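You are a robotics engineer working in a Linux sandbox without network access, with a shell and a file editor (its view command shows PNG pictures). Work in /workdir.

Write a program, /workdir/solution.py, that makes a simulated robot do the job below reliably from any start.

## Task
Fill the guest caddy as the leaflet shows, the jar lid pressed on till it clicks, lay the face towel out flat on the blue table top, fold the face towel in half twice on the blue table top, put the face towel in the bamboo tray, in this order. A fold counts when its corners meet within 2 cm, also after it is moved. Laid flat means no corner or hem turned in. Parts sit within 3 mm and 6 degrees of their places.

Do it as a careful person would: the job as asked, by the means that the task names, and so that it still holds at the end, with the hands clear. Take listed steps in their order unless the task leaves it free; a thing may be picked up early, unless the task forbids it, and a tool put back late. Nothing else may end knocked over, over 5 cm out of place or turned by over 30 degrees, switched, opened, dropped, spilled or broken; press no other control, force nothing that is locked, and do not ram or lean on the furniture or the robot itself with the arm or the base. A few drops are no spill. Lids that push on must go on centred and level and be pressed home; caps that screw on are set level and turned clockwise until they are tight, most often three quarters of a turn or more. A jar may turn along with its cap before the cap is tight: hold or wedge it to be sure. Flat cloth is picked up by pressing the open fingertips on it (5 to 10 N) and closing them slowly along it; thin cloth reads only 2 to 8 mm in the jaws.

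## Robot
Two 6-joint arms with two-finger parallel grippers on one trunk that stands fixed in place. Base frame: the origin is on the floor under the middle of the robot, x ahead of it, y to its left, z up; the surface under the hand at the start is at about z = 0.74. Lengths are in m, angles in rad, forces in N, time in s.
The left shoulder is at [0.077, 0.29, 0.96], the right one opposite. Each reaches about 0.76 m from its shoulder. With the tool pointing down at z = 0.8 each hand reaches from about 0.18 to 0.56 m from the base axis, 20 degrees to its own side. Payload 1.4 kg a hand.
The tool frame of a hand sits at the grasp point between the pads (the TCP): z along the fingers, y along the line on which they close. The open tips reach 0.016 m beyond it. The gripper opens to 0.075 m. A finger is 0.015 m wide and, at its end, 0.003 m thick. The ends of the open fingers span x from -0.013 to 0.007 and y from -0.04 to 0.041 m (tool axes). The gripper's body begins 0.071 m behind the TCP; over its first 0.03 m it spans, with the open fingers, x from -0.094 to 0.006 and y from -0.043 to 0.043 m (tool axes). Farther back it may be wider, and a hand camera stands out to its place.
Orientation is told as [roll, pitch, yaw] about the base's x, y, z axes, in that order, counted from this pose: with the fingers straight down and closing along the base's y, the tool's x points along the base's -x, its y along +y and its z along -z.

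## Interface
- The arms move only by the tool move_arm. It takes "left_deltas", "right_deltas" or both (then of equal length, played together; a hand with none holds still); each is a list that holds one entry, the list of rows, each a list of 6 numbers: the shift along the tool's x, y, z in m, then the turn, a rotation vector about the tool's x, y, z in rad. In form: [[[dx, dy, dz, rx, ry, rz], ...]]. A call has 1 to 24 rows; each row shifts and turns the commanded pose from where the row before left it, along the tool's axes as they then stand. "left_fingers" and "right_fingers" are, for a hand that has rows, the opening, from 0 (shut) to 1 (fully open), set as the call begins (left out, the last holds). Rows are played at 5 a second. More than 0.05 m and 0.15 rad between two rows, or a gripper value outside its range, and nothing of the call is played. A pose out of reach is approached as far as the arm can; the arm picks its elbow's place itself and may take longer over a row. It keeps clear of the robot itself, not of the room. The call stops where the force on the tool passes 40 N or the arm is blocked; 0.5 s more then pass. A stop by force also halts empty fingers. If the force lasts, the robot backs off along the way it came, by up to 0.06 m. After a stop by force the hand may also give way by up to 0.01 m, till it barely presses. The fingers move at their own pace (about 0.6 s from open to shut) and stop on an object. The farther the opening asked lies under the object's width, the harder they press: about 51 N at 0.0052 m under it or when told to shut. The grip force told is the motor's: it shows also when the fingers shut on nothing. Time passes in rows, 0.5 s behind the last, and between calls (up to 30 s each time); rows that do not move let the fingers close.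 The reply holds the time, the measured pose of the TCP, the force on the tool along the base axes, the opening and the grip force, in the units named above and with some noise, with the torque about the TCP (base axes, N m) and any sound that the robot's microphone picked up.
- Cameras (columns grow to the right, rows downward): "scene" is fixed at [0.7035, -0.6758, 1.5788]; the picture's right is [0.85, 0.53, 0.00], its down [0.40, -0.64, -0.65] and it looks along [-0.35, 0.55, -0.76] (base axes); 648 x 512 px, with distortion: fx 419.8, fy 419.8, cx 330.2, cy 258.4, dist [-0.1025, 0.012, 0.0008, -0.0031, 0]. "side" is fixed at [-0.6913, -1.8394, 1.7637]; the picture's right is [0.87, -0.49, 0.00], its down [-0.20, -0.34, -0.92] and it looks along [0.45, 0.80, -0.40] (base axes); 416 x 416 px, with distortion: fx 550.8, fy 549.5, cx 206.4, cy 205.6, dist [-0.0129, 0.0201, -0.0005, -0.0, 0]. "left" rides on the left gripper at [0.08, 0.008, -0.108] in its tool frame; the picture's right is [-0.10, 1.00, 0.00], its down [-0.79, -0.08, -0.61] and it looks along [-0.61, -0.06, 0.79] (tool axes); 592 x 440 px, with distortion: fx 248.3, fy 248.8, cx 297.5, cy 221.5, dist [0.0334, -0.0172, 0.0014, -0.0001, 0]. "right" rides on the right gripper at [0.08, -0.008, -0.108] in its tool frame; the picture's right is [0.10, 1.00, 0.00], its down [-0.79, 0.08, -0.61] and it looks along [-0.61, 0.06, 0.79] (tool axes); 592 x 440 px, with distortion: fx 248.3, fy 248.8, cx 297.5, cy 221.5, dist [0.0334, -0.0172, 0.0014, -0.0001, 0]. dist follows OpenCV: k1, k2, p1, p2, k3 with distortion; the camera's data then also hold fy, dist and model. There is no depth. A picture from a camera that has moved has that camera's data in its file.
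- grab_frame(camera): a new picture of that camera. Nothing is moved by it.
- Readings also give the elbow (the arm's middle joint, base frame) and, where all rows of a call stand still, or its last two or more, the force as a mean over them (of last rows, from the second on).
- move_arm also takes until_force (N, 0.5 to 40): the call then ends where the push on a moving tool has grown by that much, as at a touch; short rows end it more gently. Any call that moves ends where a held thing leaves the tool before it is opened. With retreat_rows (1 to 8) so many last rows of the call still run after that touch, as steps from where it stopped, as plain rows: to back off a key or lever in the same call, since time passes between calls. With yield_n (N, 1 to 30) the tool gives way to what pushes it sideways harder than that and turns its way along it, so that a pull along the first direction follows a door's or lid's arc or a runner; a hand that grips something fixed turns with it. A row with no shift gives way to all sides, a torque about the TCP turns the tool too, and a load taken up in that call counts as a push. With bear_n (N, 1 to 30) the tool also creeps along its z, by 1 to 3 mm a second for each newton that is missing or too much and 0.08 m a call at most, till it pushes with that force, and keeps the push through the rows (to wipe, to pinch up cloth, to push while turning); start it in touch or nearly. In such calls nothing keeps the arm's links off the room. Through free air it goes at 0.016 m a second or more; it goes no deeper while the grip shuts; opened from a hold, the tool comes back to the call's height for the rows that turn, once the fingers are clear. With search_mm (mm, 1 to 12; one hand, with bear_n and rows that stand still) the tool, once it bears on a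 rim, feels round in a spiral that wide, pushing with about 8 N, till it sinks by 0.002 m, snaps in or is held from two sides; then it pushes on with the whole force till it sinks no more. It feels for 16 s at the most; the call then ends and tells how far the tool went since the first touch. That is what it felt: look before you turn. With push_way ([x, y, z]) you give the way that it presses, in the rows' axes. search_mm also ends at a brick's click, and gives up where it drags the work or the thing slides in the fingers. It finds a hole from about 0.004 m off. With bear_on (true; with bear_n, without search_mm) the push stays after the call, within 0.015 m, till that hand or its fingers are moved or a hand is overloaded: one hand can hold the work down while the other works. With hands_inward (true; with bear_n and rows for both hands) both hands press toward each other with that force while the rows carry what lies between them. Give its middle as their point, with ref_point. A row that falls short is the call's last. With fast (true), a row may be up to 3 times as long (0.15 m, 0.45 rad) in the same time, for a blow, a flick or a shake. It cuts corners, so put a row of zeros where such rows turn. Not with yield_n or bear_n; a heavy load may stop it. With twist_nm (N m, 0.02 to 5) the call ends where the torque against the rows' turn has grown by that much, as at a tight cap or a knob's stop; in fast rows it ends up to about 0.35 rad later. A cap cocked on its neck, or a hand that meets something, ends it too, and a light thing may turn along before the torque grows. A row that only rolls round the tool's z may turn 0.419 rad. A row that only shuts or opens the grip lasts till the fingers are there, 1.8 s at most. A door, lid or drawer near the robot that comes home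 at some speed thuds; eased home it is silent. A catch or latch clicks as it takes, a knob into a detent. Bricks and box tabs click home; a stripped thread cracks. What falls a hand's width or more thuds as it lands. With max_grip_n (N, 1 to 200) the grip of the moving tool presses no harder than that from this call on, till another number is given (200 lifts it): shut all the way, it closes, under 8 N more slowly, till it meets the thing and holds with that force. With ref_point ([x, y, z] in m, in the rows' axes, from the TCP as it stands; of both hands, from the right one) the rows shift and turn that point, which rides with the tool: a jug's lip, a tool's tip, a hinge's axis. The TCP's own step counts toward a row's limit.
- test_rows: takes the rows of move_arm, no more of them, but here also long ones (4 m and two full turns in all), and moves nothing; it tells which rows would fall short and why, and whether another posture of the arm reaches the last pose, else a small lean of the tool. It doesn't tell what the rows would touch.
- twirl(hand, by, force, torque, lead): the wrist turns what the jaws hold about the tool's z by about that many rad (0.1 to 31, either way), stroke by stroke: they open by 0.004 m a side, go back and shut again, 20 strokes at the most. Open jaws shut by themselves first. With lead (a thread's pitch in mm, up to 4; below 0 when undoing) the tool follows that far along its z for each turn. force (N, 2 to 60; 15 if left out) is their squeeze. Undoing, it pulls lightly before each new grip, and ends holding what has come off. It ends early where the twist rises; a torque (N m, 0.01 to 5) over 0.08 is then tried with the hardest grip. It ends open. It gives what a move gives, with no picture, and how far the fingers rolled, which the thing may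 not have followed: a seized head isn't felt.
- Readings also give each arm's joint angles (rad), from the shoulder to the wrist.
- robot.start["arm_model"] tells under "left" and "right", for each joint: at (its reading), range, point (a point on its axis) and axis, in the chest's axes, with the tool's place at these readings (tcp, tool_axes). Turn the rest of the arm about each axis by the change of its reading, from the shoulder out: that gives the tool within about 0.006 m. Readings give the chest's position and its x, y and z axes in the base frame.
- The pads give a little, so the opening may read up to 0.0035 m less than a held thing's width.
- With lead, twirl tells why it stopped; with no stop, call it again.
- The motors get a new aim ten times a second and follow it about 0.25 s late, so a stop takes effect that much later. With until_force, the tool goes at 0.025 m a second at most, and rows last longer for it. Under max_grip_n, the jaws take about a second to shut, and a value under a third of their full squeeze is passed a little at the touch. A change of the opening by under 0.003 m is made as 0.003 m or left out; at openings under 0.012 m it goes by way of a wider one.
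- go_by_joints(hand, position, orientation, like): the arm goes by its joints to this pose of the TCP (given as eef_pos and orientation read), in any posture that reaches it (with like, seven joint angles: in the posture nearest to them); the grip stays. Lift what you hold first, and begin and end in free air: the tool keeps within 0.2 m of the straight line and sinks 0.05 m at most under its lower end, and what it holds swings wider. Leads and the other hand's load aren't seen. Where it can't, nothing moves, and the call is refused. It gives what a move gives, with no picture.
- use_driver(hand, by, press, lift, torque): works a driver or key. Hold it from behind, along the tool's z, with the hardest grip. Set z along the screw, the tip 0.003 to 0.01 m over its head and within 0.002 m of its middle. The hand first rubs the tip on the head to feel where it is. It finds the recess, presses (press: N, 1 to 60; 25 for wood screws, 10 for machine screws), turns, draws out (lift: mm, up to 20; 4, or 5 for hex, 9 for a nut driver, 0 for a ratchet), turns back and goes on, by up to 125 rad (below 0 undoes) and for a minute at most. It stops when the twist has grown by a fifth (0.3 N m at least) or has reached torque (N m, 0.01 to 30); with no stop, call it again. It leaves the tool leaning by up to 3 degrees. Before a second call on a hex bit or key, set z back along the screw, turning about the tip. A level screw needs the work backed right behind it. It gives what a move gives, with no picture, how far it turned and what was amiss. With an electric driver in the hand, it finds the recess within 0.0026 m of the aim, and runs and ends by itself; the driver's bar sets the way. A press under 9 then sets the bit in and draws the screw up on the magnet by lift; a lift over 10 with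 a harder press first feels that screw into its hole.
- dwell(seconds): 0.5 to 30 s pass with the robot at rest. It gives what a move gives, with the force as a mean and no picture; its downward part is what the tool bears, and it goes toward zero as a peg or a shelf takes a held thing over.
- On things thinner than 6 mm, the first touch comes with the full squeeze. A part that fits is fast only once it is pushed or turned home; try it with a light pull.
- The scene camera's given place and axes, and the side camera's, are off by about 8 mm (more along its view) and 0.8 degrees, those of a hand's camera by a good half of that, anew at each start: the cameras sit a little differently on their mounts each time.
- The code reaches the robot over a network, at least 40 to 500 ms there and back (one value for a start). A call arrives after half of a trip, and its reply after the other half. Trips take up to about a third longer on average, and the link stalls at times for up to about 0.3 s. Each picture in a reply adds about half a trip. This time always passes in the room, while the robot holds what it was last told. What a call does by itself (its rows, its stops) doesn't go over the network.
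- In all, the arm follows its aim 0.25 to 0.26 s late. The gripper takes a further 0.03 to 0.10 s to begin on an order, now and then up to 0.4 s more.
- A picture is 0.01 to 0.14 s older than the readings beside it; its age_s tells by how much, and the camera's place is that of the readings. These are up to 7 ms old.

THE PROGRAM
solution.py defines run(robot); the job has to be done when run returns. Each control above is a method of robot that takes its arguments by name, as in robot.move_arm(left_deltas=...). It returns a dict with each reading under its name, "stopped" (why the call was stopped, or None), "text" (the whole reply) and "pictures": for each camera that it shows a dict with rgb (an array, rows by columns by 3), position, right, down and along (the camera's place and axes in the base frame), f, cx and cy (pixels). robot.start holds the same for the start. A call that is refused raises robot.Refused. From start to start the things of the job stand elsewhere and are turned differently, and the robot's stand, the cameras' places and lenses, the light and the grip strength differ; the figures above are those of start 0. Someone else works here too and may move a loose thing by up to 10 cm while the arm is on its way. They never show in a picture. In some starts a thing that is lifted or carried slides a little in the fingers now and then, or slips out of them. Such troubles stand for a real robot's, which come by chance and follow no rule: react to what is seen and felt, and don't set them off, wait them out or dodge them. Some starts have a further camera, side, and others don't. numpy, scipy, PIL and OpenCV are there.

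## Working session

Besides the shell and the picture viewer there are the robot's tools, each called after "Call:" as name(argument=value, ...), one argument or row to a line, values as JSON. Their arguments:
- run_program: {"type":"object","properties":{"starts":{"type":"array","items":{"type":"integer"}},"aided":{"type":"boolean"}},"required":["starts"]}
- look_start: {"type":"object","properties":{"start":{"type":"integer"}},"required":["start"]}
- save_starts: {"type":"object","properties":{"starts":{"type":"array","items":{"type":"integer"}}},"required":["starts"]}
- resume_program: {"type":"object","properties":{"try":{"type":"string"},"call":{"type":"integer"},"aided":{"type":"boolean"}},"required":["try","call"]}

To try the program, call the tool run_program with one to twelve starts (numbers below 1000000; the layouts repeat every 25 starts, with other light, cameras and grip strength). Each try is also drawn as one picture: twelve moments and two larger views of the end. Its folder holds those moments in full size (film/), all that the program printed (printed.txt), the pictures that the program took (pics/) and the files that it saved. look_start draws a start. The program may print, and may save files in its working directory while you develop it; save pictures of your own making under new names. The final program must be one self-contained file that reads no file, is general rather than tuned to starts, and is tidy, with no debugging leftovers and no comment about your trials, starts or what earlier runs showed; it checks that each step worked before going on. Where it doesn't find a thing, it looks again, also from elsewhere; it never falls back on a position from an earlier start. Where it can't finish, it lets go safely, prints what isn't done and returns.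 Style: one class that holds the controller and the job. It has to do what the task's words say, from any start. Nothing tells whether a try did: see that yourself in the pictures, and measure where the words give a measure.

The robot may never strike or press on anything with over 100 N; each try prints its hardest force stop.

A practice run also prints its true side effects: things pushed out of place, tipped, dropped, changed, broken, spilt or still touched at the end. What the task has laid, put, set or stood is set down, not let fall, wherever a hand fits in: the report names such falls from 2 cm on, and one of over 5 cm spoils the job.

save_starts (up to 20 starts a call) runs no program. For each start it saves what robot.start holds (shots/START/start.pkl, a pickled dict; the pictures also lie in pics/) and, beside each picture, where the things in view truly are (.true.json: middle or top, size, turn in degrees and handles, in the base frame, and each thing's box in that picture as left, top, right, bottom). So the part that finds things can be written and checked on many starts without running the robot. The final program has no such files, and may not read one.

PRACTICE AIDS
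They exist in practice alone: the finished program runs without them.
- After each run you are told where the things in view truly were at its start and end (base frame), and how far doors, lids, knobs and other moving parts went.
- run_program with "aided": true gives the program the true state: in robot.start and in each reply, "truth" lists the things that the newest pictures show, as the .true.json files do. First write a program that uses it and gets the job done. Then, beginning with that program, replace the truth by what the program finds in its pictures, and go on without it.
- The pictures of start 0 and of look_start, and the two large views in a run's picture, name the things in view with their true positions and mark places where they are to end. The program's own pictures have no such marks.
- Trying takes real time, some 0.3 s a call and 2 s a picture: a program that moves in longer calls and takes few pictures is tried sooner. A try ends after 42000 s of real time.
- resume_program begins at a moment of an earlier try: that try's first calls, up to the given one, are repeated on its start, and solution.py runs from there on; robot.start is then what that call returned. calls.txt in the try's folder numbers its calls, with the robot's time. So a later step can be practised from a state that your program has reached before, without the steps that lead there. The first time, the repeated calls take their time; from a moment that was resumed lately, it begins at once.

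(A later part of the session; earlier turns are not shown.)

```bash
cd /workdir; cat dev/xr.py; cat dev/x8.py; cat dev/xw.py
```

```text
def snap(J, tag=None):
    return rel(J, tag) if tag else tw(J)
_ta = tool_axes
def tool_axes(yaw=0.0, pitch=0.0, roll=0.0):
    return yawed(yaw) @ rot([roll, 0.0, 0.0]) @ rot([0.0, -pitch, 0.0]) @ DOWN
def attitude(first, last, share):
    a, b = (np.array([s.yaw, s.pitch, getattr(s, 'roll', 0.0)]) for s in (first, last))
    return a + share * (b - a)
def ridge_spot(J, hand, a, b, inset, bias=0.0, turn=0.0, pitch=None):
    """a, b: corner records of an edge; the hand faces into the cloth"""
    along = unit(b.xy - a.xy); inward = unit(a.inward - (a.inward @ along) * along)
    tip = at((a.xy + b.xy) / 2 + inset * inward + bias * along, CLOTH); f = J.bearing(hand, tip)
    s = Record(tip=tip, yaw=f + wrap(heading(inward) + turn - f), pitch=pitch)
    s.ends = (Record(**vars(a)), Record(**vars(b))); s.inward = inward; s.along = along
    return s
def ridge_sight(J, spots, opening):
    J.travel({h: J.aloft(h, [at(s.tip[:2], CLOTH + 0.06)], [(s.yaw, s.pitch)])[0] for h, s in spots.items()}, opening)
    for h, s in spots.items():
        v = J.look(h); new = [near_corner(v, c) for c in s.ends]
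        s.tip = s.tip + at(np.mean([n - c.xy for n, c in zip(new, s.ends)], 0), 0)
        for n, c in zip(new, s.ends): c.xy = n
def ridge_pinch(J, spots, opening, press, grip=50.0):
    poses = {h: tip_at(s.tip, CLOTH, tool_axes(s.yaw, s.pitch)) for h, s in spots.items()}
    J.move({h: [raised(p, 0.035)] for h, p in poses.items()}, step=0.02)
    for h, p in poses.items(): J.settle(h, raised(p, 0.035))
    J.move({h: [p] for h, p in poses.items()}, step=0.008, press=press, rest=1)
    log('down', {h: im(J.tip(h) - s.tip) for h, s in spots.items()})
    J.grip(dict.fromkeys(spots, 0.0), max_grip_n=grip)
    snap(J, 'pinched')
    for h in spots: J.look(h)
    J.move({h: [raised(p, 0.015)] for h, p in poses.items()}, step=0.008)
def ridge_lay(J, spots, middle, turn, sign, length=0.135, drag=0.03, low=0.018, high=0.02, roll=0.7, back=0.02, rel_open=0.03, pitches=None):
    """lifts, turns, then lays with the hems trailing; the cloth's middle ends at middle"""
    m0 = np.mean([s.tip[:2] for s in spots.values()], 0); R = yawed(turn)[:2, :2]
    way = sign * R @ unit(-turned_left(spots['left'].tip[:2] - spots['right'].tip[:2]))
    end = {h: middle + 0.07 * way + R @ (s.tip[:2] - m0) for h, s in spots.items()}
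    def over(h, far, z): return at(end[h] - far * way, TABLE + z)
    def rolled(k): return {h: Record(yaw=s.yaw + turn, pitch=pitches[h] if pitches else s.pitch, roll=-k * roll * np.sign(way @ yawed(s.yaw + turn)[:2, 1])) for h, s in spots.items()}
    top = length + high + 0.01
    J.carry({h: [at(s.tip, TABLE + z) for z in (0.06, top)] for h, s in spots.items()}, spots, spots, 0.015, rest=2)
    snap(J, 'hang')
    lines = swung([spots[h].tip for h in HANDS], [over(h, length + drag, 0) for h in HANDS], np.linspace(0, 1, 6))
    J.carry({h: [at(p, TABLE + top) for p in line] for h, line in zip(HANDS, lines)}, spots, rolled(0), 0.015, rest=2)
    steps = [(length + drag - 0.01, length + 0.005), (length - 0.025, length - 0.035)]
    J.carry({h: [over(h, *x) for x in steps] for h in spots}, rolled(0), rolled(0.6), 0.012)
    snap(J, 'landing')
    J.carry({h: [over(h, *x) for x in [(0.05, 0.045), (0.02, low + 0.01), (0.0, low)]] for h in spots}, rolled(0.6), rolled(1), 0.012)
    snap(J, 'laid'); log({h: (J.pose(h)[1][:, 2].round(2).tolist()) for h in spots})
    J.grip(dict.fromkeys(spots, rel_open), rows=2)
    out = {h: at(unit(end[h] - end[OTHER[h]]), 0) for h in spots}
    J.carry({h: [over(h, -back, low + 0.02) + 0.01 * out[h], over(h, -2 * back, 0.08) + 0.03 * out[h]] for h in spots}, rolled(1), rolled(0.5), 0.012)
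    snap(J, 'free')
def foldA(J, sq, middle, turn, sign, opening=0.042, press=6.0, inset=0.02, bias=0.0, **k):
    c = corners_of(sq)
    spots = {'left': ridge_spot(J, 'left', c[0], c[3], inset, -sign * bias, pitch=0.3), 'right': ridge_spot(J, 'right', c[1], c[2], inset, -sign * bias, np.pi, pitch=0.0)}
    ridge_sight(J, spots, opening); ridge_pinch(J, spots, opening, press)
    ridge_lay(J, spots, np.array(middle), turn, sign, **k)
def foldB(J, q, turn, sign, opening=0.045, press=6.0, inset=0.017, bias=0.0, pitch=0.62, **k):
    if norm(q[0] - q[1]) > norm(q[1] - q[2]): q = np.roll(q, -1 if (q[0] - q[1])[0] > 0 else 1, 0)
    if q[0][1] < q[1][1]: q = np.roll(q, 2, 0)
    c = corners_of(q); log('strip', im(q))
    spots = {'left': ridge_spot(J, 'left', c[0], c[3], inset, -sign * bias, pitch=pitch), 'right': ridge_spot(J, 'right', c[1], c[2], inset, -sign * bias, pitch=pitch)}
    ridge_sight(J, spots, opening); ridge_pinch(J, spots, opening, press)
    ridge_lay(J, spots, q.mean(0), turn, sign, **k)
def flip2(J, opening=0.045, press=6.0, inset=0.03, across=0.065, height=0.09, roll0=0.0, roll=0.85, low=0.025, short=0.045, back=0.025, pitch=0.0, rel_open=0.035):
    t = tw(J); hem = t[:, :2]; far = hem[:, 0].mean() > J.robot.thing('face towel')['centre'][0]
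    L, R = hem[hem[:, 1].argsort()[2:]].mean(0), hem[hem[:, 1].argsort()[:2]].mean(0)
    way = unit(R - L); inw = turned_left(way) * (-1 if far else 1)
    a = L + across * inw; b = R + across * inw
    J.park('left')
    s = Record(tip=at(a + inset * way, CLOTH), yaw=heading(turned_left(way)), pitch=pitch, roll=roll0); spots = {'right': s}
    J.travel({'right': J.aloft('right', [at(s.tip[:2], CLOTH + 0.06)], [(s.yaw, s.pitch)])[0]}, opening)
    ridge_pinch(J, spots, opening, press)
    t = tw(J); R2 = t[t[:, 1].argsort()[:2], :2].mean(0); b = b + R2 - R
    put = Record(yaw=s.yaw, pitch=0.0, roll=roll); mid = Record(yaw=s.yaw, pitch=0.0, roll=roll / 2)
    line = arc(J.tip('right'), at(b - short * way, TABLE + low), height)
    J.carry({'right': line[1:7]}, spots, spots, 0.012); snap(J, 'up')
    J.carry({'right': line[7:14]}, spots, {'right': mid}, 0.012); snap(J, 'top')
    J.carry({'right': line[14:21]}, {'right': mid}, {'right': put}, 0.012); snap(J, 'over')
    J.carry({'right': line[21:]}, {'right': put}, {'right': put}, 0.012); snap(J, 'laid'); J.look('right')
    J.grip({'right': rel_open}, rows=2)
    J.carry({'right': [line[-1] + at(back * way, 0.015), line[-1] + at(2 * back * way, 0.06)]}, {'right': put}, {'right': mid}, 0.012)
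    snap(J, 'free'); J.look('right')
def main(robot):
    J = resumed(robot); rel(J, 'half')
    flip2(J, **ARGS)
    J.park('right'); J.look('right'); snap(J, 'end')
run = tapped(main)

def tw(J, tag=None, cams=('scene',)):
    for c in cams: J.robot.grab_frame(camera=c)
    t = J.robot.thing('face towel')
    if t is None: return log(tag, 'no truth')
    c = np.array(t['own_corners'])
    if tag: log(tag, 'open', t['lies_open'], 'top', t['top_z'], (c * 1000).round().astype(int).tolist(), 'sides', mm(norm(c - np.roll(c, -1, 0))), 'jaws', jaws(J))
    return c
def jaws(J): return mm([J.reading[h + '_opening'] for h in HANDS])
def seen(J, tag, points=None):
    cl = J.see_towel(points); q = quadrangle(cl); tw(J, tag); fl = flat_corners(cl)
    log('   seen', fl is not None, round(cl.seen.mean(), 2), 'area', round(cl.area, 4), q and (mm(q.corners), 'sides', mm(q.sides), 'missing', mm(q.missing), 'misfit', mm(q.misfit)))
    return cl, fl
_nc = near_corner
def near_corner(v, c):
    r = _nc(v, c); log('near', v.hand, im(r), im(r - c.xy)); return r
spy('pinch', lambda J, r, spots, *a, **k: (lambda c: f'jaws {jaws(J)} ' + str({h: (int(norm(c - J.tip(h)).argmin()), mm(norm(c - J.tip(h)).min())) for h in spots}))(tw(J)))
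def im(v): return (np.asarray(v) * 1000).round().astype(int).tolist()
def rel(J, tag):
    c = tw(J); d = norm(c[:, None, :2] - c[:, :2])
    log(tag, im(c), 'open', J.robot.thing('face towel')['lies_open'], 'near', im(np.sort(d, 1)[:, 1]), 'wide', im(d.max()), jaws(J), [im(J.tip(h)) for h in HANDS if J.tip(h)[2] < .795])
    return c
def square_of(c):
    c = c[np.argsort([heading(p - c.mean(0)) for p in c]), :2]; return np.roll(c, -np.argmin(c @ [1.0, -1.0]), 0)
_ls = GuestCaddyJob.let_slip
def let_slip(J, spots, *a):
    rel(J, 'held'); _ls(J, spots, *a); rel(J, 'free')
GuestCaddyJob.let_slip = let_slip
_do = GuestCaddyJob.draw_out
def draw_out(J, *a):
    rel(J, 'hang'); _do(J, *a)
GuestCaddyJob.draw_out = draw_out
def flatten(J, sq, points):
    for i in range(5):
        cl, fl = seen(J, 'LOOK', points); points = sq
        if fl is not None: return fl
        plan = J.best_lay(cl, sq)
        if plan is None: raise Trouble('no plan')
        log('LAY', {h: (mm(o.take.tip[:2]), round(o.take.yaw, 2), o.take.pitch, round(o.put.yaw, 2), o.put.pitch) for h, o in plan.items()})
        try: J.lay(plan, sq)
        except Trouble as e: log('TROUBLE', e); J.withdraw(HANDS)
    raise Trouble('not flat')
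def folds(J, fl):
    J.fold_away(fl)
    cl, _ = seen(J, 'HALF', np.array([fl[2], fl[3], (fl[0] + fl[3]) / 2, (fl[1] + fl[2]) / 2])); q = quadrangle(cl).corners
    J.fold_across(q)
    cl, _ = seen(J, 'QUARTER', np.array([q[1], q[2], (q[0] + q[1]) / 2, (q[3] + q[2]) / 2])); q = quadrangle(cl).corners
    J.move_to_tray(q)
    J.park(*HANDS); rel(J, 'END')
```

```bash
cd /workdir; cat src/35_cloth.py src/37_body.py
```

```text
# ---------------------------------------------------------------------------- cloth

TOWEL = 0.295           # length of a hem
CLOTH = TABLE + 0.004   # level of a single layer
PINCH = 0.042           # opening of the fingers as they come down on cloth
INSET = 0.017           # how far inside a corner they come down
BITE = 0.017            # how much cloth the inner finger draws in as they shut across an edge
DRAG = 0.045            # how far the towel is dragged as it is laid, which unrolls its far hem
# Turns of a hand from the way that leads into a corner, each with its cost.  The surest grip
# shuts across one of the corner's edges.
TWISTS = {0.8: 0.0, -0.8: 0.0, 2.35: 0.1, -2.35: 0.1, 0.0: 0.4, np.pi: 0.4, 1.57: 0.5, -1.57: 0.5}
PLAN = np.moveaxis(np.mgrid[0.08:0.9:0.001, -0.7:0.5:0.001], 0, -1)


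def plan_map(views, images, z):
    """The views' images laid on the level z and blended, and where any view shows that level."""
    coarse = np.dstack([PLAN[2::5, 2::5], np.full_like(PLAN[2::5, 2::5, 0], z)])
    total, weight = np.zeros((2,) + PLAN.shape[:2], np.float32)
    for view, image in zip(views, images):
        pixels, far = (cv2.resize(values.astype(np.float32), PLAN.shape[1::-1])
                       for values in (project(view, coarse), norm(coarse - view.place)))
        shown = 1 - cv2.dilate(view.own, np.ones((7, 7), np.uint8)).astype(np.float32)
        shown[:2] = shown[-2:] = shown[:, :2] = shown[:, -2:] = 0.0
        trust = sample(shown, pixels) / far ** 8
        total += trust * sample(image.astype(np.float32), pixels)
        weight += trust
    return total / np.maximum(weight, 1e-6), weight > 0


def straight_edge(before, after):
    """The ends of the longest straight line at which one map gives way to the other along x."""
    change = cv2.blur(np.roll(before, 5, 0) * np.roll(after, -5, 0), (3, 5))[:, ::4]
    points = PLAN[:, ::4][(change > 0.4) & (change == maximum_filter1d(change, 15, 0))]
    best = points[:0]
    for yaw in np.arange(-0.6, 0.6, 0.01):
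        across = points @ yawed(yaw)[:2, 0]
        counts, limits = np.histogram(across, np.arange(-0.3, 1.2, 0.004))
        mine = points[np.abs(across - limits[np.argmax(counts[1:] + counts[:-1]) + 1]) < 0.005]
        best = max(best, mine, key=len)
    if len(best) < 25:
        return None
    middle, way = line_through(best[np.argsort(best[:, 1])])
    return middle + np.percentile((best - middle) @ way, [2, 98])[:, None] * way


def cloth_outline(views, z=CLOTH):
    """The towel's outline on the table, anticlockwise and a point a millimetre, or None.

    It holds what all views agree on, which leaves out cloth that only stands in the line of
    sight.  seen tells for each point whether the views show what lies beyond it.
    """
    share, known = np.ones(PLAN.shape[:2], np.float32), np.zeros(PLAN.shape[:2], bool)
    for view in views:
        near = cv2.dilate(colour_mask(view, ["towel"]), np.ones((5, 5), np.uint8)) > 0.5
        yellow, shown = plan_map([view], [np.clip(-view.blue / 0.9, 0, 1) * near], z)
        share, known = np.where(shown, np.minimum(share, yellow), share), known | shown
    mask = cv2.GaussianBlur(share * known, (0, 0), 1.0) > 0.5
    mask = cv2.morphologyEx(mask.astype(np.uint8), cv2.MORPH_OPEN, np.ones((3, 3), np.uint8))
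    contours = cv2.findContours(mask, cv2.RETR_EXTERNAL, cv2.CHAIN_APPROX_NONE)[0]
    contour = max(contours, key=cv2.contourArea, default=None)
    if contour is None or cv2.contourArea(contour) < 1500:
        return None
    points = PLAN[0, 0] + 0.001 * gaussian_filter1d(contour[:, 0, ::-1].astype(float), 1.5, axis=0,
                                                    mode="wrap")
    area = cv2.contourArea(points.astype(np.float32), oriented=True)
    points = resampled(points if area > 0 else points[::-1], 0.001)[0]
    known = cv2.erode(known.astype(np.uint8), np.ones((9, 9), np.uint8))
    i, j = np.round((points - PLAN[0, 0]) / 0.001).astype(int).T
    return Record(points=points, seen=known[i, j] > 0, area=abs(area), middle=points.mean(0))


def line_through(points):
    """A point on the line that fits the points best, and its way from the first to the last."""
    middle = points.mean(0)
    way = np.linalg.svd(points - middle, full_matrices=False)[2][0]
    return middle, way * np.sign(way @ (points[-1] - points[0]))


def crossing(line, other):
    (p, way), (q, other_way) = line, other
    normal = turned_left(other_way)
    return p + way * ((q - p) @ normal) / (way @ normal)


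def bends(cloth, arm=18):
    """How far the outline turns to the left at each point, judged over arm millimetres."""
    ahead = np.roll(cloth.points, -arm, 0) - cloth.points
    behind = cloth.points - np.roll(cloth.points, arm, 0)
    return np.arctan2((turned_left(behind) * ahead).sum(1), (behind * ahead).sum(1))


def cloth_corners(cloth):
    """The outline's sharp corners in their order, each with the way that leads into the cloth
    and a doubt that it is a true corner which lies flat and alone."""
    turn, wide, corners = bends(cloth), bends(cloth, 45), []
    for i in np.flatnonzero((turn > 0.7) & (turn == maximum_filter1d(turn, 31, mode="wrap"))):
        around = np.arange(i - 30, i + 31) % len(turn)
        if cloth.seen[around[18:-18]].all():
            points = cloth.points[around]
            inward = unit(unit(points[0] - points[30]) + unit(points[-1] - points[30]))
            doubt = 2 * max(0.0, 1.2 - turn[i], turn[i] - 2.0) + 2 * max(0.0, 1.3 - wide[i])
            corners.append(Record(index=i, xy=points[30], inward=inward, doubt=doubt))
    return corners


def hems(cloth):
    """Pairs of corners that may be the ends of a hem, in the outline's order, the likeliest first."""
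    corners, turn, found = cloth_corners(cloth), bends(cloth), []
    for a, b in permutations(corners, 2):
        between = np.arange(a.index, a.index + (b.index - a.index) % len(turn)) % len(turn)
        inner, short = turn[between[20:-20]], TOWEL - 0.001 * len(between)
        if abs(short) < 0.07:
            doubt = (a.doubt + b.doubt + abs(short) / 0.025
                     + 2 * max(0.0, inner.max() - 0.6) + 3 * max(0.0, -inner.min() - 0.3))
            found.append(Record(ends=(a, b), doubt=doubt))
    return sorted(found, key=lambda hem: hem.doubt)


def near_corner(view, corner):
    """The corner as a near view shows it."""
    cloth = cloth_outline([view])
    if cloth is not None:
        other = min(cloth_corners(cloth), key=lambda c: norm(c.xy - corner.xy), default=None)
        if other and norm(other.xy - corner.xy) < 0.035:
            return other.xy
        if norm(cloth.points - corner.xy).min() < 0.012:
            return corner.xy
    raise Trouble("the towel is not where it was seen")


def quadrangle(cloth):
    """The four straight sides that fit the outline: their corners in order, and for each corner
    how far the cloth stays away from it; misfit is how far the outline strays from the sides."""
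    points = cloth.points
    corners = cv2.boxPoints(cv2.minAreaRect((points * 1000).astype(np.float32))) / 1000.0
    corners = corners[np.argsort([heading(corner - cloth.middle) for corner in corners])]
    for _ in range(3):
        ways = np.roll(corners, -1, 0) - corners
        along = ((points[:, None] - corners) * ways).sum(-1) / norm(ways) ** 2
        off = np.abs(((points[:, None] - corners) * turned_left(unit(ways))).sum(-1))
        sides = []
        for i in range(4):
            mine = (off.argmin(1) == i) & (np.abs(along[:, i] - 0.5) < 0.42) & cloth.seen
            if mine.sum() < 30:
                return None
            sides.append(line_through(points[mine]))
        corners = np.array([crossing(sides[i - 1], sides[i]) for i in range(4)])
    corners = np.roll(corners, -np.argmin(corners @ [1.0, -1.0]), 0)
    return Record(corners=corners, sides=norm(np.roll(corners, -1, 0) - corners),
                  missing=norm(points[:, None] - corners).min(0),
                  misfit=off.min(1)[cloth.seen].max())


def corners_of(points):
    """The corners of a rectangle, each with the way that halves its angle."""
    inward = unit(unit(np.roll(points, 1, 0) - points) + unit(np.roll(points, -1, 0) - points))
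    return [Record(xy=xy, inward=way) for xy, way in zip(points, inward)]


def flat_corners(cloth):
    """The towel's corners, from near left by way of near right, if it lies flat; else None."""
    shape = quadrangle(cloth)
    if (shape is None or shape.sides.min() < TOWEL - 0.012 or shape.missing.max() > 0.014
            or shape.misfit > 0.012):
        return None
    return shape.corners


def swung(first, last, shares):
    """The two ends of a hem on their way from one place to another, at shares of that way."""
    (a, b), (c, d), shares = np.array(first)[:, :2], np.array(last)[:, :2], np.array(shares)
    angles = heading(b - a) + shares * wrap(heading(d - c) - heading(b - a))
    lengths = norm(b - a) + shares * (norm(d - c) - norm(b - a))
    half = (lengths / 2 * np.array([np.cos(angles), np.sin(angles)])).T
    middles = (a + b + np.outer(shares, c + d - a - b)) / 2
    return middles - half, middles + half


def arc(first, last, height):
    shares = np.linspace(0.0, 1.0, 25)
    return first + np.outer(shares, last - first) + np.outer(np.sin(np.pi * shares), height * UP)


# ---------------------------------------------------------------------------- keeping clear

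TIP = np.array([0.001, 0.0, 0.016])   # middle of the fingers' ends, in the tool frame
PAD = np.array([-0.002, 0.0, 0.016])  # where the pads take a part, at their ends


def block(x, y, z, step=0.018):
    """Points all over a box, given by its ranges."""
    lines = [np.linspace(low, high, int((high - low) / step) + 2) for low, high in (x, y, z)]
    return np.array(list(product(*lines)))


HAND_BODY = np.vstack([
    block((-0.094, 0.007), (-0.046, 0.046), (-0.1, -0.06)),
    block((-0.076, -0.012), (-0.032, 0.032), (-0.22, -0.1), 0.03),
    block((-0.022, 0.022), (-0.03, 0.03), (-0.025, 0.0), 0.015) @ rot([0.0, 0.66, 0.0])
    + [0.08, 0.0, -0.108],
    block((0.0, 0.055), (-0.012, 0.012), (-0.145, -0.115))])
# Cuts through a finger: z, how far its front stands out along -x, and its thickness.
FINGER_CUTS = [(0.016, 0.006, 0.003), (0.008, 0.014, 0.0045), (-0.004, 0.026, 0.007),
               (-0.014, 0.037, 0.011), (-0.024, 0.048, 0.015), (-0.035, 0.062, 0.025),
               (-0.045, 0.075, 0.035), (-0.06, 0.094, 0.035)]
FINGER = np.vstack([block((-front, 0.008), (0.0, thick), (z, z), 0.01)
                    for z, front, thick in FINGER_CUTS])


def hand_points(p, axes, opening):
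    finger = FINGER + [0.0, opening / 2, 0.0]
    return np.vstack([HAND_BODY, finger, finger * [1, -1, 1]]) @ axes.T + p


def hand_mask(view, opening):
    """Where the view's own hand hides the room."""
    canvas, level = np.zeros_like(view.dark), FINGER[:, 2]
    pieces = [FINGER[(level <= low[0]) & (level >= high[0])] + [0.0, opening / 2, 0.0]
              for low, high in zip(FINGER_CUTS, FINGER_CUTS[1:])]
    draw_bodies(canvas, view, pieces + [piece * [1, -1, 1] for piece in pieces]
                + [block((-0.094, 0.007), (-0.075, 0.075), (-0.1, -0.06), 0.2)],
                view.tcp, view.tool)
    thick = cv2.morphologyEx(view.dark, cv2.MORPH_OPEN, np.ones((25, 25), np.uint8))
    thick[:len(thick) // 2] = 0
    return (cv2.dilate(canvas, np.ones((13, 13), np.uint8)) & view.dark
            | cv2.erode(canvas, np.ones((9, 9), np.uint8)) | thick)


def solid(p, axes, size, corner=0.0):
    """A box with rounded upright edges; p is the middle of its foot, size as for a shape."""
    return Record(middle=p + axes[:, 2] * size[2] / 2, axes=axes, corner=corner,
                  half=np.array([size[0] - corner, size[1] - corner, size[2] / 2]))


def solid_of(name, thing):
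    size = SHAPES[name].size
    return solid(thing.p, thing.axes, size, 0.0 if SHAPES[name].period else size[0])


def gaps(points, solids):
    """The least distance from the points to each of the solids; below zero inside it."""
    least = []
    for box in solids:
        out = np.abs((points - box.middle) @ box.axes) - box.half
        aside = norm(np.maximum(out[:, :2], 0)) + np.minimum(out[:, :2].max(1), 0) - box.corner
        out = np.column_stack([aside, out[:, 2]])
        least.append((norm(np.maximum(out, 0)) + np.minimum(out.max(1), 0)).min())
    return np.array(least or [np.inf])


def body_gap(arm, q, opening):
    """The gap between a hand and the robot's stand, its trunk and its own upper arm."""
    p, axes, joints, _ = forward(arm, q)
    upper = resampled(np.vstack([joints[0] - 0.05 * UP, joints[:3]]), 0.02, closed=False)[0]
    return min(cdist(HAND_BODY @ axes.T + p, upper).min() - 0.055,
               gaps(hand_points(p, axes, opening), [STAND, TRUNK]).min())


def arms_gap(arms, angles, opening):
    """The gap between the two arms at these joint angles."""
    balls = []
    for hand in HANDS:
        p, axes, joints, _ = forward(arms[hand], angles[hand])
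        links, points = resampled(joints[1:], 0.025, closed=False)[0], hand_points(p, axes, opening)
        balls.append((np.vstack([links, points]),
                      np.repeat([0.057, 0.01], [len(links), len(points)])))
    (left, left_radii), (right, right_radii) = balls
    return (cdist(left, right) - left_radii[:, None] - right_radii).min()


STAND = solid(np.array([0.0, 0.0, 0.77]), np.eye(3), (0.166, 0.465, 0.102))
TRUNK = solid(np.array([0.0, 0.0, 0.81]), np.eye(3), (0.065, 0.065, 0.8))


def leaflet_solid(ends, table):
    """The leaflet, which leans back from a lower edge of which this much was seen.  It may go on
    from either end, to its full width or as far as the map does not show bare table."""
    length, way = norm(ends[1] - ends[0]), unit(ends[1] - ends[0])
    more = np.arange(0.0, max(0.42 - length, 0.0) + 0.005, 0.005)[:, None]
    for i, outward in enumerate((-way, way)):
        x, y = ((ends[i] + more * outward - 0.02 * turned_left(way) - PLAN[0, 0]) / 0.001).T
        bare = map_coordinates(cv2.blur(table, (15, 15)), [x, y], order=0) > 0.6
        ends[i] += more[np.argmax(bare) if bare.any() else -1] * outward
    axes = yawed(heading(way) - np.pi / 2) @ rot([0.0, 0.63, 0.0])
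    return solid(at(ends.mean(0), TABLE) + 0.03 * axes[:, 0], axes,
                 (0.03, norm(ends[1] - ends[0]) / 2 + 0.005, 0.33))


def tip_at(xy, z, axes):
    """The pose that puts the fingers' ends at a place."""
    return at(xy, z) - axes @ TIP, axes


def raised(pose, height):
    return pose[0] + height * UP, pose[1]


def attitude(first, last, share):
    """Yaw and pitch of a hand part of the way from one spot to another."""
    return first.yaw + share * (last.yaw - first.yaw), first.pitch + share * (last.pitch - first.pitch)


def plan_cost(plan):
    return sum(option.cost for option in plan.values())
```

```bash
cd /workdir; cat src/57_plan.py; cat dev/rs.py dev/spy.py dev/snaps.sh dev/lg.sh; ls runs | tail -30
```

```text
    # ------------------------------------------------------------------------ choosing poses

    def solids(self, *but):
        return [solid_of(name, thing) for name, thing in self.things.items()
                if name not in but and name not in self.held] + [self.leaflet] * bool(self.leaflet)

    def reaches(self, hand, *poses, opening=OPENING):
        """Whether the arm takes these poses with something to spare."""
        arm = self.true_arm(hand)
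        for p, axes in poses:
            if norm(p - 0.22 * axes[:, 2] - arm.points[1]) > 0.56:
                return False
            q, miss = reach(arm, p, axes, 0.08)
            if (miss > 5e-4 or body_gap(self.arms[hand], q, opening) < 0.0
                    or inverse(arm, p + 0.012 * unit(p - arm.points[1]), axes, q, 0.08)[1] > 5e-4):
                return False
        return True

    def room(self, hand, pose, opening, rise, solids):
        """The gap that a hand keeps on its way down to a pose; -1 where it cannot get there."""
        poses = [raised(pose, height) for height in {0.0, rise / 2, rise}]
        least = min(gaps(hand_points(*pose, opening), solids).min() for pose in poses)
        return least if least > 0 and self.reaches(hand, *poses, opening=opening) else -1.0

    def apart(self, poses, opening=OPENING):
        return arms_gap(self.arms, {hand: reach(self.true_arm(hand), *poses[hand])[0]
                                    for hand in HANDS}, opening)

    def bearing(self, hand, p):
        return heading(at(p, 0.0) - self.arms[hand].points[0])

    def lifted(self, hand, pose, level):
        """The pose raised to a level, and drawn in or out as far as the arm needs for that."""
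        p, axes = pose
        inward = unit(at(self.arms[hand].points[0] - p, 0.0))
        for pull in sorted(np.arange(-0.08, 0.2, 0.02), key=abs):
            high = at(p, max(p[2], level)) + pull * inward, axes
            if self.reaches(hand, high):
                return high
        return pose

    def leeway(self, paths, opening):
        """By how much moving hands keep farther from things than they should; below 0 if not."""
        routes = self.routes(paths, 0.02)
        arms = {hand: self.true_arm(hand) for hand in HANDS}
        angles, solids, table = {hand: self.angles(hand) for hand in HANDS}, self.solids(), []
        solids += [self.heap] if self.heap else []
        for stage in zip(*routes.values()):
            angles.update(zip(routes, stage))
            row = [[arms_gap(self.arms, angles, opening) + 0.01]]
            for hand in routes:
                p, axes, joints, _ = forward(arms[hand], angles[hand])
                points = [hand_points(p, axes, opening)] + [
                    (np.vstack(SHAPES[name].bodies) @ grip.axes.T + grip.p) @ axes.T + p
                    for name, grip in self.held.items() if grip.hand == hand]
                row += [[body_gap(self.arms[hand], angles[hand], opening) + 0.01],
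                        gaps(np.vstack(points), solids), gaps(joints[3:], solids) - 0.04]
            table.append(np.concatenate(row))
        wanted = np.minimum(0.02, np.minimum(table[0], table[-1]) - 0.004)
        return (np.array(table) - wanted).min()

    def travel(self, goals, opening=None):
        """Takes hands to their poses by the lowest way that is clear."""
        fingers = None if opening is None else dict.fromkeys(goals, opening)
        width = opening or max(self.reading[hand + "_opening"] for hand in goals)
        for _ in range(2):
            ways = []
            for level in (0.0, 0.86, 0.9, 0.95, 1.0):
                paths = {hand: [self.lifted(hand, pose, level) for pose in (self.pose(hand), goal)]
                         * (level > 0) + [goal] for hand, goal in goals.items()}
                ways.append((self.leeway(paths, width), paths))
                if ways[-1][0] >= 0:
                    break
            leeway, paths = max(ways, key=lambda way: way[0])
            if leeway < -0.012:
                raise Trouble("no clear way for the " + " and ".join(goals) + " hand")
            stop = self.move(paths, fingers=fingers)
            if not stop or all(norm(self.pose(hand)[0] - goals[hand][0]) < 0.012 for hand in goals):
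                return
            if "out of reach" not in stop:
                break
        raise Trouble(stop)

    def vantage(self, hand, points):
        """A pose from which the hand's camera shows most of the points, steeply and from near."""
        place, camera = self.cameras[hand]
        shoulder = self.arms[hand].points[0]
        facing, poses, costs = self.bearing(hand, points.mean(0)), [], []
        spots = np.array([at(shoulder + far * yawed(facing + swing)[:, 0], z) for far, swing, z in product(
            np.arange(0.2, 0.56, 0.04), (-0.6, -0.3, 0.0, 0.3, 0.6), (0.92, 0.96, 1.0, 1.04, 1.08))])
        for yaw, pitch in product(np.arange(-1.6, 1.61, 0.4), (-0.15, 0.0, 0.15, 0.3, 0.45)):
            axes = tool_axes(facing + yaw, pitch)
            eyes = spots + axes @ place
            rays = points - eyes[:, None]
            x, y, depth = np.moveaxis(rays @ axes @ camera.T, -1, 0)
            x, y = np.abs(x) / np.maximum(depth, 0.01), y / np.maximum(depth, 0.01)
            shown = (x < 1.1) & (np.abs(y) < 0.82) & ((y < -0.15) | (x > np.minimum(0.55 + 0.75 * y, 0.8)))
            cost = 3 * (1 - shown.mean(1)) + (norm(rays[..., :2]) / -rays[..., 2]).mean(1) \
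                + norm(rays).mean(1)
            poses += [(spot, axes) for spot in spots]
            costs += list(np.where(eyes[:, 0] > STAND.half[0] + 0.01, cost, np.inf))
        return next(poses[i] for i in np.argsort(costs)
                    if self.room(hand, poses[i], OPENING, 0.0, self.solids()) > 0.025)

    def rest_pose(self, hand):
        return np.array([0.29, SIDE[hand] * 0.42, 0.99]), tool_axes(SIDE[hand] * 0.3, 0.05)

    def park(self, *hands):
        """Takes empty hands out to their own sides."""
        goals = {hand: self.rest_pose(hand) for hand in hands
                 if norm(self.pose(hand)[0] - self.rest_pose(hand)[0]) > 0.03}
        if goals:
            self.travel(goals, OPENING)
# rs.py RUN CALL exp.py 'VAR=...' : builds solution.py that goes on from the state saved just before look CALL+1
from lib import *
import base64,zlib
r,n,exp=sys.argv[1:4]; n=int(n); D=pickle.load(open(f'/workdir/runs/{r}/log.pkl','rb')); S=states(r)
st=pickle.loads(S[n+1]); st['arms']=D.get('arms') or GuestCaddyJob(Fake(D['start'])).arms
src=''.join(open(f).read() for f in sorted(glob.glob('/workdir/src/*.py'))+['/workdir/dev/'+x for x in ('harness.py','spy.py','xw.py','xr.py')])
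src+=f'''
import base64, zlib
{sys.argv[4] if len(sys.argv)>4 else ''}
def resumed(robot):
    J = GuestCaddyJob.__new__(GuestCaddyJob); vars(J).update(pickle.loads(zlib.decompress(base64.b64decode({base64.b64encode(zlib.compress(pickle.dumps(st)))!r}))))
    J.robot = robot; _T[1] = {n}; robot.calls += [('none', {{}}, {{}})] * {n}; EXTRA.update(arms=J.arms); return J
'''+open('/workdir/dev/'+exp).read()
compile(src,'x','exec'); open('/workdir/solution.py','w').write(src)

TRUE_NAME = dict(dish='soap dish', soap='guest soap', jar='balm jar', lid='jar lid', bottle='lotion bottle', mug='tooth mug', caddy='guest caddy', tray='bamboo tray')
def mm(v): return np.round(np.asarray(v) * 1000, 1).tolist()
def true_of(J, name):
    t = next((t for t in J.robot.truth or [] if t['name'] == TRUE_NAME[name] and 'centre' in t), None)
    return t and (np.array([*t['centre'][:2], t['foot_top_z'][0]]), np.radians(t['yaw'] + 90), t['tilt'])
def versus(J, name):
    t, th = true_of(J, name), J.things.get(name)
    if not t or not th: return f'{name} none'
    per = SHAPES[name].period
    return f"{name} {mm(th.p - t[0])}" + (' %.1fdeg' % np.degrees(wrap(heading(th.axes[:, 0]) - t[1], min(per, np.pi))) if per else '')
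def in_seat(J, name):
    t, c = true_of(J, name), true_of(J, 'caddy')
    if not t or not c: return 'no truth'
    return f"true rel seat {mm((t[0] - c[0]) @ yawed(c[1]) - [0, SEATS[name][0], SEATS[name][1]])} yaw {np.degrees(wrap(t[1] - c[1], np.pi)):.0f} tilt {t[2]}"
def spy(name, say):
    if not hasattr(GuestCaddyJob, name): return
    f = getattr(GuestCaddyJob, name)
    def g(self, *a, **k):
        try: r = f(self, *a, **k)
        except Trouble as e:
            if not getattr(e, 'told', 0): log('TROUBLE in', name, e); e.told = 1
            raise
        try: s = say(self, r, *a, **k)
        except Exception as e: s = 'spy error %r' % e
        if s is not None: log(name, s)
        return r
    setattr(GuestCaddyJob, name, g)
def short(r): return r and {k: np.round(v, 3).tolist() for k, v in vars(r).items() if isinstance(v, (float, int, np.floating))}
spy('find', lambda J, r, names, *a, **k: [versus(J, n) for n in J.things] + [J.table_front, [v.landmarks for v in r]])
spy('see_part', lambda J, r, views, n, *a: f'{n} ' + ('%.2f' % J.things[n].score if r else 'NOT FOUND'))
spy('fit_part', lambda J, r, v, n: f'{versus(J, n)} share {r.share:.2f} n {r.count} {v.landmarks}')
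spy('plan_hold', lambda J, r, n, *a, **k: f'{n} {short(r)}')
spy('see_held', lambda J, r, v, n: f'{n} twist {mm(r.twist[:3] @ v.tool)} {mm(r.twist[3:] @ v.tool)} share {r.share:.2f} n {r.count} {v.landmarks} est rel seat {mm((r.p - J.seat(n).p) @ J.seat(n).axes)} {in_seat(J, n)}')
spy('settle', lambda J, r, h, pose, *a, **k: f'err {mm(J.pose(h)[0] - pose[0])} ' + ''.join(in_seat(J, n) for n in J.held))
spy('grip', lambda J, r, o, *a, **k: [(J.reading[h + '_opening'], J.reading[h + '_finger_force']) for h in o])
spy('go', lambda J, r, h, *p, **k: f"press {k['press']} err {mm(J.pose(h)[0] - p[-1][0])} F {J.force(h)} " + ''.join(in_seat(J, n) for n in J.held) if k.get('press') else None)
spy('play', lambda J, r, aims, *a, **k: 'SEARCH ' + ''.join(in_seat(J, n) for n in J.held) if 'search_mm' in k else None)
spy('travel', lambda J, r, *a, **k: None)
spy('pick', lambda J, r, n, *a, **k: None)
spy('insert', lambda J, r, n, *a, **k: f'DONE {n} {in_seat(J, n)} {versus(J, "caddy")}')
STATES = {}
_look = GuestCaddyJob.look
def look(self, hand):
    STATES[_T[1] + 1] = pickle.dumps({k: v for k, v in vars(self).items() if k not in ('robot', 'arms') and k != 'reading'} | {'reading': {k: v for k, v in self.reading.items() if k not in ('pictures', 'text')}})
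    pickle.dump(STATES, open('states.pkl', 'wb'))
    return _look(self, hand)
GuestCaddyJob.look = look
#!/bin/bash
# snaps.sh RUN_start [regex] [cols] [size]: scene crops at each logged snapshot
cd /workdir; r=${1/_/_start}
a=$(grep -E "^\[[0-9]+ [0-9]+\] (${2:-pinched|hang|up|top|over|landing|laid|free|end}) \[\[" runs/$r/log.txt | sed -E "s/^\[([0-9]+) .*/$1:\1/")
python dev/t_sc.py ${3:-4} ${4:-300} $a $5
#!/bin/bash
# lg.sh RUN pattern width starts...
r=$1; pat=$2; w=$3; shift 3
for d in /workdir/runs/${r}_start*; do s=${d##*start}; if [ $# -gt 0 ] && [[ ! " $* " =~ " $s " ]]; then continue; fi; echo "== $s"; grep -E "$pat" $d/log.txt | sed 's/array//g; s/np.float64//g; s/, /,/g' | cut -c1-$w; done
012_start7
012_start9
013_start1
013_start15
013_start32
013_start40
013_start6
013_start7
014_start1
014_start15
014_start6
014_start7
015_start1
015_start15
015_start6
015_start7
016_start1
017_start1
018_start1
019_start1
020_start1
021_start1
022_start1
023_start1
024_start1
025_start1
026_start1
027_start1
028_start1
029_start1
```

```bash
cd /workdir; cat dev/harness.py dev/lib.py dev/t_sc.py dev/pics.py; cat runs/029_start1/log.txt | cut -c1-260 | head -30; cat runs/021_start1/log.txt | cut -c1-260 | grep -E "hang|laid|free|half" | head
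```

```text
# ============================================================================ DEV HARNESS
import pickle, time, traceback, inspect
np.set_printoptions(precision=3, suppress=True, linewidth=200)
_LOG = open('log.txt', 'w')
_T = [0.0, 0]; EXTRA = {}
def log(*a):
    print('[%d %.0f]' % (_T[1], _T[0]), *a, file=_LOG, flush=True)
class Tap:
    def __init__(s, robot):
        s.r = robot; s.start = robot.start; s.Refused = robot.Refused; s.calls = []; s.truth = robot.start.get('truth')
    def __getattr__(s, name):
        f = getattr(s.r, name)
        def call(**kw):
            t0 = time.process_time()
            r = f(**kw)
            _T[1] += 1; _T[0] = r.get('time_s', _T[0])
            if r.get('truth'): s.truth = r['truth']
            rr = dict(r)
            if r.get('pictures'):
                rr['pictures'] = {c: {**p, 'rgb': cv2.imencode('.png', np.ascontiguousarray(p['rgb']))[1]} for c, p in r['pictures'].items()}
            s.calls.append((name, kw, rr))
            if r.get('stopped'): log('STOP', r['stopped'])
            for line in r['text'].split('\n'):
                if 'heard' in line or 'first touch' in line or 'out of reach' in line: log('TEXT', line[:300])
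            return r
        return call
    def thing(s, name):
        return next((t for t in s.truth or [] if t['name'] == name), None)
def tapped(main):
    def run(robot):
        tap = Tap(robot)
        try:
            main(tap)
        except Exception:
            log(traceback.format_exc()); print(traceback.format_exc()[-600:])
        pickle.dump(dict(start=robot.start, calls=tap.calls, **EXTRA), open('log.pkl', 'wb'))
    return run
import glob,sys,pickle,json,os,time
sys.path.insert(0,'/workdir/dev')
open('/tmp/all.py','w').write(''.join(open(_f).read() for _f in sorted(glob.glob('/workdir/src/*.py'))))
exec(compile(open('/tmp/all.py').read(),'/tmp/all.py','exec'))
from cam import load, truth
from montage import montage
np.set_printoptions(precision=2,suppress=True,linewidth=200)
NAMES={'soap dish':'dish','guest soap':'soap','balm jar':'jar','jar lid':'lid','lotion bottle':'bottle','tooth mug':'mug','guest caddy':'caddy','bamboo tray':'tray','leaflet':'leaflet'}
def rpy(o): return Rotation.from_euler('xyz',o).as_matrix()@DOWN
def bgr(v): return np.ascontiguousarray(np.clip(v['rgb'] if isinstance(v,dict) else v.rgb,0,255).astype(np.uint8)[...,::-1])
def true_pose(t):
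    return np.array([t['centre'][0],t['centre'][1],t['foot_top_z'][0]]),yawed(np.radians(t['yaw']+90))
def big(v,s=3): return cv2.resize(bgr(v),None,fx=s,fy=s,interpolation=cv2.INTER_CUBIC)
def dots(o,uv,s=3,col=(0,0,255),r=1):
    for a in np.reshape(uv,(-1,2)):
        if np.abs(a).max()<5000: cv2.circle(o,tuple(((a+0.5)*s-0.5).round().astype(int).tolist()),r,col,-1)

def log(*a): print(*a)
def run_log(r):
    D=pickle.load(open(glob.glob(f'/workdir/runs/{r}/log.pkl')[0],'rb'))
    for n,kw,rr in D['calls']:
        for p in (rr.get('pictures') or {}).values(): p['rgb']=cv2.imdecode(p['rgb'],1)
    return D
class Fake:
    def __init__(s,start): s.start=start
    def grab_frame(s,camera): return s.r
def replay(r,upto=None):
    "yields (call number, job, view, reply) for each hand picture"
    D=run_log(r); rb=Fake(D['start']); J=GuestCaddyJob(rb)
    for i,(n,kw,rr) in enumerate(D['calls'][:upto]):
        if n=='grab_frame':
            if kw['camera'] in HANDS: rb.r=rr; yield i+1,J,J.look(kw['camera']),rr
        elif 'left_eef_pos' in rr: J.reading=rr
def top(views,c,half=0.25,z=0.744,s=1000):
    g=np.moveaxis(np.mgrid[c[0]+half:c[0]-half:-1/s,c[1]+half:c[1]-half:-1/s],0,-1)
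    ims=[sample(v.rgb,project(v,np.dstack([g,np.full(g.shape[:2],z)]))) for v in views]
    o=np.ascontiguousarray(np.max(ims,0).astype(np.uint8)[...,::-1])
    return o,(lambda p:((np.array(c[:2])+half-np.array(p)[...,:2])*s)[...,::-1])
def towel_truth(rr): return next((t for t in rr.get('truth') or [] if t['name']=='face towel'),None)
def draw_cloth(views,cl,t=None,half=0.22):
    o,px=top(views,cl.middle,half)
    dots(o,px(cl.points[cl.seen][::4]),1,(0,255,0),0); dots(o,px(cl.points[~cl.seen][::4]),1,(0,0,255),1)
    for c in cloth_corners(cl):
        cv2.line(o,tuple(px(c.xy).astype(int).tolist()),tuple(px(c.xy+.03*c.inward).astype(int).tolist()),(255,0,0),2); cv2.putText(o,'%.1f'%c.doubt,tuple((px(c.xy-.01*c.inward)+[-20,0]).astype(int).tolist()),0,.4,(120,0,0),1)
    H=hems(cl)[:2]
    for k,h in enumerate(H):
        a,b=[px(e.xy).astype(int) for e in h.ends]; cv2.line(o,tuple(a.tolist()),tuple(b.tolist()),(255,0,255),2-k); cv2.putText(o,'%.1f'%h.doubt,tuple(((a+b)//2).tolist()),0,.5,(0,0,0),2)
    if t:
        for i,c in enumerate(t['own_corners']): dots(o,px(c),1,(0,0,255),3); cv2.putText(o,str(i),tuple((px(c)+4).astype(int).tolist()),0,.5,(0,0,255),1)
    return o
def layout(s):
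    T={}
    for k in (s%25+25,s%25):
        if k<40: T.update(truth(k))
    return T
class Replayer:
    "feeds a run's logged replies to the present code, whatever it asks; stops at the first call of another kind"
    Refused=RuntimeError
    def __init__(s,r): s.D=run_log(r); s.start=s.D['start']; s.i=0
def states(r):
    return pickle.load(open(f'/workdir/runs/{r}/states.pkl','rb'))
def job_at(D,S,k):
    "the job as it was just before grab_frame call k, with a robot that returns that picture"
    J=GuestCaddyJob.__new__(GuestCaddyJob); vars(J).update(pickle.loads(S[k])); J.robot=Fake(D['start']); J.robot.r=D['calls'][k-1][2]
    if 'arms' not in D: D['arms']=GuestCaddyJob(J.robot).arms
    J.arms=D['arms']; return J
def restore(r,call,D=None):
    D=D or run_log(r); J=job_at(D,states(r),call)
    return J,D['calls'][call-1][1]['camera'],J.robot.r
def overlay(J,v,s=2,crop=(0,300)):
    o=big(v,s)
    for n,t in J.things.items():
        if n in J.held: g=J.held[n]; t=Record(p=v.tcp+v.tool@g.p,axes=v.tool@g.axes)
        if overlap(v,n,v.dark.astype(np.float32),v.dark*0,t.p,t.axes)[1]<.05: continue
        pts=bright_edges(v,n,t.p,t.axes)[0] if len(SHAPES[n].edges) else outline(v,n,t.p,t.axes)[0]
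        dots(o,project(v,pts),s,(0,0,255) if n in J.held else (255,0,0),1)
    return o[crop[0]*s:crop[1]*s]
# t_sc.py cols size RUN_start:call ... : crops of the last scene (or cam) picture at or before a call, centred on the towel, with true corners
from lib import *
cols,size=int(sys.argv[1]),int(sys.argv[2]); ims=[];labs=[];C={}
for a in sys.argv[3:]:
    r,n,cam=(a.split(':')+['scene'])[:3]; r=r.replace('_','_start')
    if r not in C: C[r]=run_log(r)['calls']
    rr=next(x[2] for x in C[r][int(n)-1::-1] if x[0]=='grab_frame' and x[1]['camera']==cam); v=make_view(rr['pictures'][cam]); t=towel_truth(rr)
    px=project(v,np.array(t['own_corners'])); c=np.array(t.get('centre') or t['middle']); m=project(v,c); s=size/max(np.ptp(px,axis=0).max()*1.25+50,0.3*v.matrix[0,0]/norm(c-v.place))
    M=np.array([[s,0,size/2-s*m[0]],[0,s,size/2-s*m[1]]]); o=cv2.warpAffine(bgr(rr['pictures'][cam]),M,(size,size),flags=cv2.INTER_CUBIC)
    if os.environ.get('MK'):
      for i,p in enumerate(px*s+M[:,2]): dots(o,p,1,(0,0,255),2); cv2.putText(o,str(i),tuple((p+4).astype(int).tolist()),0,.5,(0,0,255),1)
    ims.append(o); labs.append(a)
montage(ims,cols,'view/a.png',1.0,None,labs)
# usage: pics.py run cols scale crop(x0,y0,x1,y1 or -) call numbers (my own count) or run:number
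from lib import *
r,cols,sc,crop=sys.argv[1:5]; crop=None if crop=='-' else [int(x) for x in crop.split(',')]
ims=[];labs=[];C={}
for n in sys.argv[5:]:
    rr,n=(n.split(':') if ':' in n else (r,n))
    if rr not in C: C[rr]=run_log(rr)['calls']
    n=int(n); n=n-1 if n>0 else n
    for c,p in C[rr][n][2]['pictures'].items(): ims.append(bgr(p)); labs.append(f'{rr} {n+1} {c}')
montage(ims,int(cols),'view/a.png',float(sc),crop,labs)
[158 0] half [[491, 2, 749], [488, -294, 743], [477, -298, 743], [485, 0, 744]] open 0.51 near [6, 12, 12, 6] wide 300 [74.9, 19.5] []
[164 270] settle err [0.6, -0.5, -1.4] 
[165 273] down {'right': [-2, 0, 4]}
[166 276] grip [(0.0039, 60.2)]
[167 276] pinched [[474, 3, 753], [487, -277, 743], [477, -285, 745], [482, 1, 751]] open 0.46 near [8, 13, 13, 8] wide 288 [74.9, 3.9] [[420, -27, 748]]
[172 280] up [[475, -49, 824], [487, -275, 743], [477, -283, 745], [482, 5, 750]] open 0.45 near [54, 13, 13, 54] wide 288 [74.9, 3.9] []
[174 282] top [[486, -134, 856], [487, -275, 743], [477, -283, 745], [486, -1, 764]] open 0.38 near [133, 13, 13, 133] wide 282 [74.9, 3.5] []
[176 284] over [[489, -201, 810], [487, -275, 743], [477, -283, 745], [512, -76, 743]] open 0.35 near [74, 13, 13, 127] wide 210 [74.9, 3.5] []
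[178 286] laid [[486, -234, 775], [487, -276, 743], [476, -283, 745], [510, -79, 743]] open 0.32 near [42, 13, 13, 157] wide 207 [74.9, 3.5] [[416, -233, 766]]
[180 288] grip [(0.0347, 0.0)]
[182 291] free [[484, -265, 772], [486, -279, 743], [476, -287, 745], [511, -78, 743]] open 0.34 near [14, 13, 13, 189] wide 212 [74.9, 34.7] []
[186 294] end [[484, -265, 772], [486, -279, 743], [476, -287, 745], [511, -78, 743]] open 0.34 near [14, 13, 13, 189] wide 212 [74.9, 74.9] []
[153 0] half [[354, 1, 743], [353, -285, 743], [346, -291, 748], [339, -2, 745]] open 0.5 near [15, 9, 9, 15] wide 292 [74.9, 39.8] []
[177 296] hang [[370, -132, 760], [360, -160, 766], [345, -161, 778], [358, -109, 769]] open 0.11 near [26, 15, 15, 26] wide 54 [74.9, 7.0] []
[182 305] laid [[362, -60, 755], [375, -90, 743], [340, -115, 745], [350, -58, 758]] open 0.28 near [12, 33, 43, 12] wide 59 [74.9, 6.6] [[414, -196, 756]]
[185 309] free [[361, -50, 753], [372, -87, 743], [340, -106, 746], [350, -48, 757]] open 0.29 near [11, 37, 37, 11] wide 60 [74.9, 39.8] []
```

```bash
cd /workdir; cat >> dev/xr.py <<'EOF'
def low_pose(xy, z, yaw, pitch, roll, opening):
    """pose with the inner edge of the lower finger's end at xy, z"""
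    axes = tool_axes(yaw, pitch, roll)
    return at(xy, z) - axes @ (TIP + [0, -np.sign(roll) * opening / 2, 0]), axes
def scoop(J, hand, edge, way, stages, gap=0.012, push=0.004, press=5.0, pitch=0.0, grip=50.0, looks=True):
    yaw = wrap(heading(turned_left(way)) - J.bearing(hand, edge), np.pi) + J.bearing(hand, edge)
    sg = np.sign(way @ yawed(yaw)[:2, 1])
    def P(far, o, r, z=0.0): return low_pose(edge + far * way, TABLE + z, yaw, pitch, sg * r, o)
    o, r = stages[0]
    J.travel({hand: P(-gap, o, r, 0.05)}, o)
    J.look(hand)
    J.go(hand, P(-gap, o, r, 0.02), step=0.02); J.settle(hand, P(-gap, o, r, 0.02))
    J.go(hand, P(-gap, o, r), step=0.008, press=3.0, rest=1)
    def tell(tag):
        p, ax = J.pose(hand); w = J.reading[hand + '_opening']; t = p + ax @ (TIP + [0, -sg * w / 2, 0])
        log(tag, 'low tip', im([(t[:2] - edge) @ way, t[2] - TABLE]), 'jaws', im(w), 'F', J.force(hand).round(0).tolist())
        if looks: J.look(hand)
    tell('down')
    for i, (o, r) in enumerate(stages):
        goal = P(push, max(o, 0.006), r); q = reach(J.true_arm(hand), *goal)[0]
        aim = q + J.give(hand, q, -press * UP + 0.5 * press * at(way, 0))
        J.play({hand: [J.aims[hand] + s * (aim - J.aims[hand]) for s in (0.25, 0.5, 0.75, 1.0)]}, {hand: o}, max_grip_n=grip)
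        tell('stage')
    return yaw, sg
def lab(J, hand, end, across=0.055, **k):
    t = tw(J)[:, :2]; L, R = t[t[:, 1].argsort()[2:]], t[t[:, 1].argsort()[:2]]
    way = unit(R.mean(0) - L.mean(0)) * (1 if end == 'L' else -1); mine = L if end == 'L' else R
    inw = turned_left(way); inw = inw * np.sign(inw @ (np.array(J.robot.thing('face towel')['centre'][:2]) - t.mean(0)))
    edge = mine[np.argmin(mine @ way)] + across * inw
    yaw, sg = scoop(J, hand, edge, way, **k); snap(J, 'pinched')
    p, ax = J.pose(hand)
    J.go(hand, (p + at(0.02 * way, 0.06), ax), step=0.01); snap(J, 'up'); J.look(hand)
    J.go(hand, (p + at(-0.012 * way, 0.003), ax), step=0.01)
    J.grip({hand: 0.03}, rows=2); J.go(hand, (p + at(-0.04 * way, 0.01), ax), (p + at(-0.04 * way, 0.06), ax), step=0.01); snap(J, 'free')
EOF
cat > dev/x10.py <<'EOF'
def main(robot):
    J = resumed(robot); rel(J, 'half')
    for hand, end, k in ARGS:
        log('----', hand, k)
        J.park(OTHER[hand]); lab(J, hand, end, **k)
run = tapped(main)
EOF
python dev/rs.py 024_start1 157 x10.py "ARGS=[('right','R',dict(stages=[(.042,.4),(.024,.4),(0,.5)])),('left','L',dict(stages=[(.036,.25),(.022,.35),(0,.5)],push=0.0))]"
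```

```text
(no output)
```

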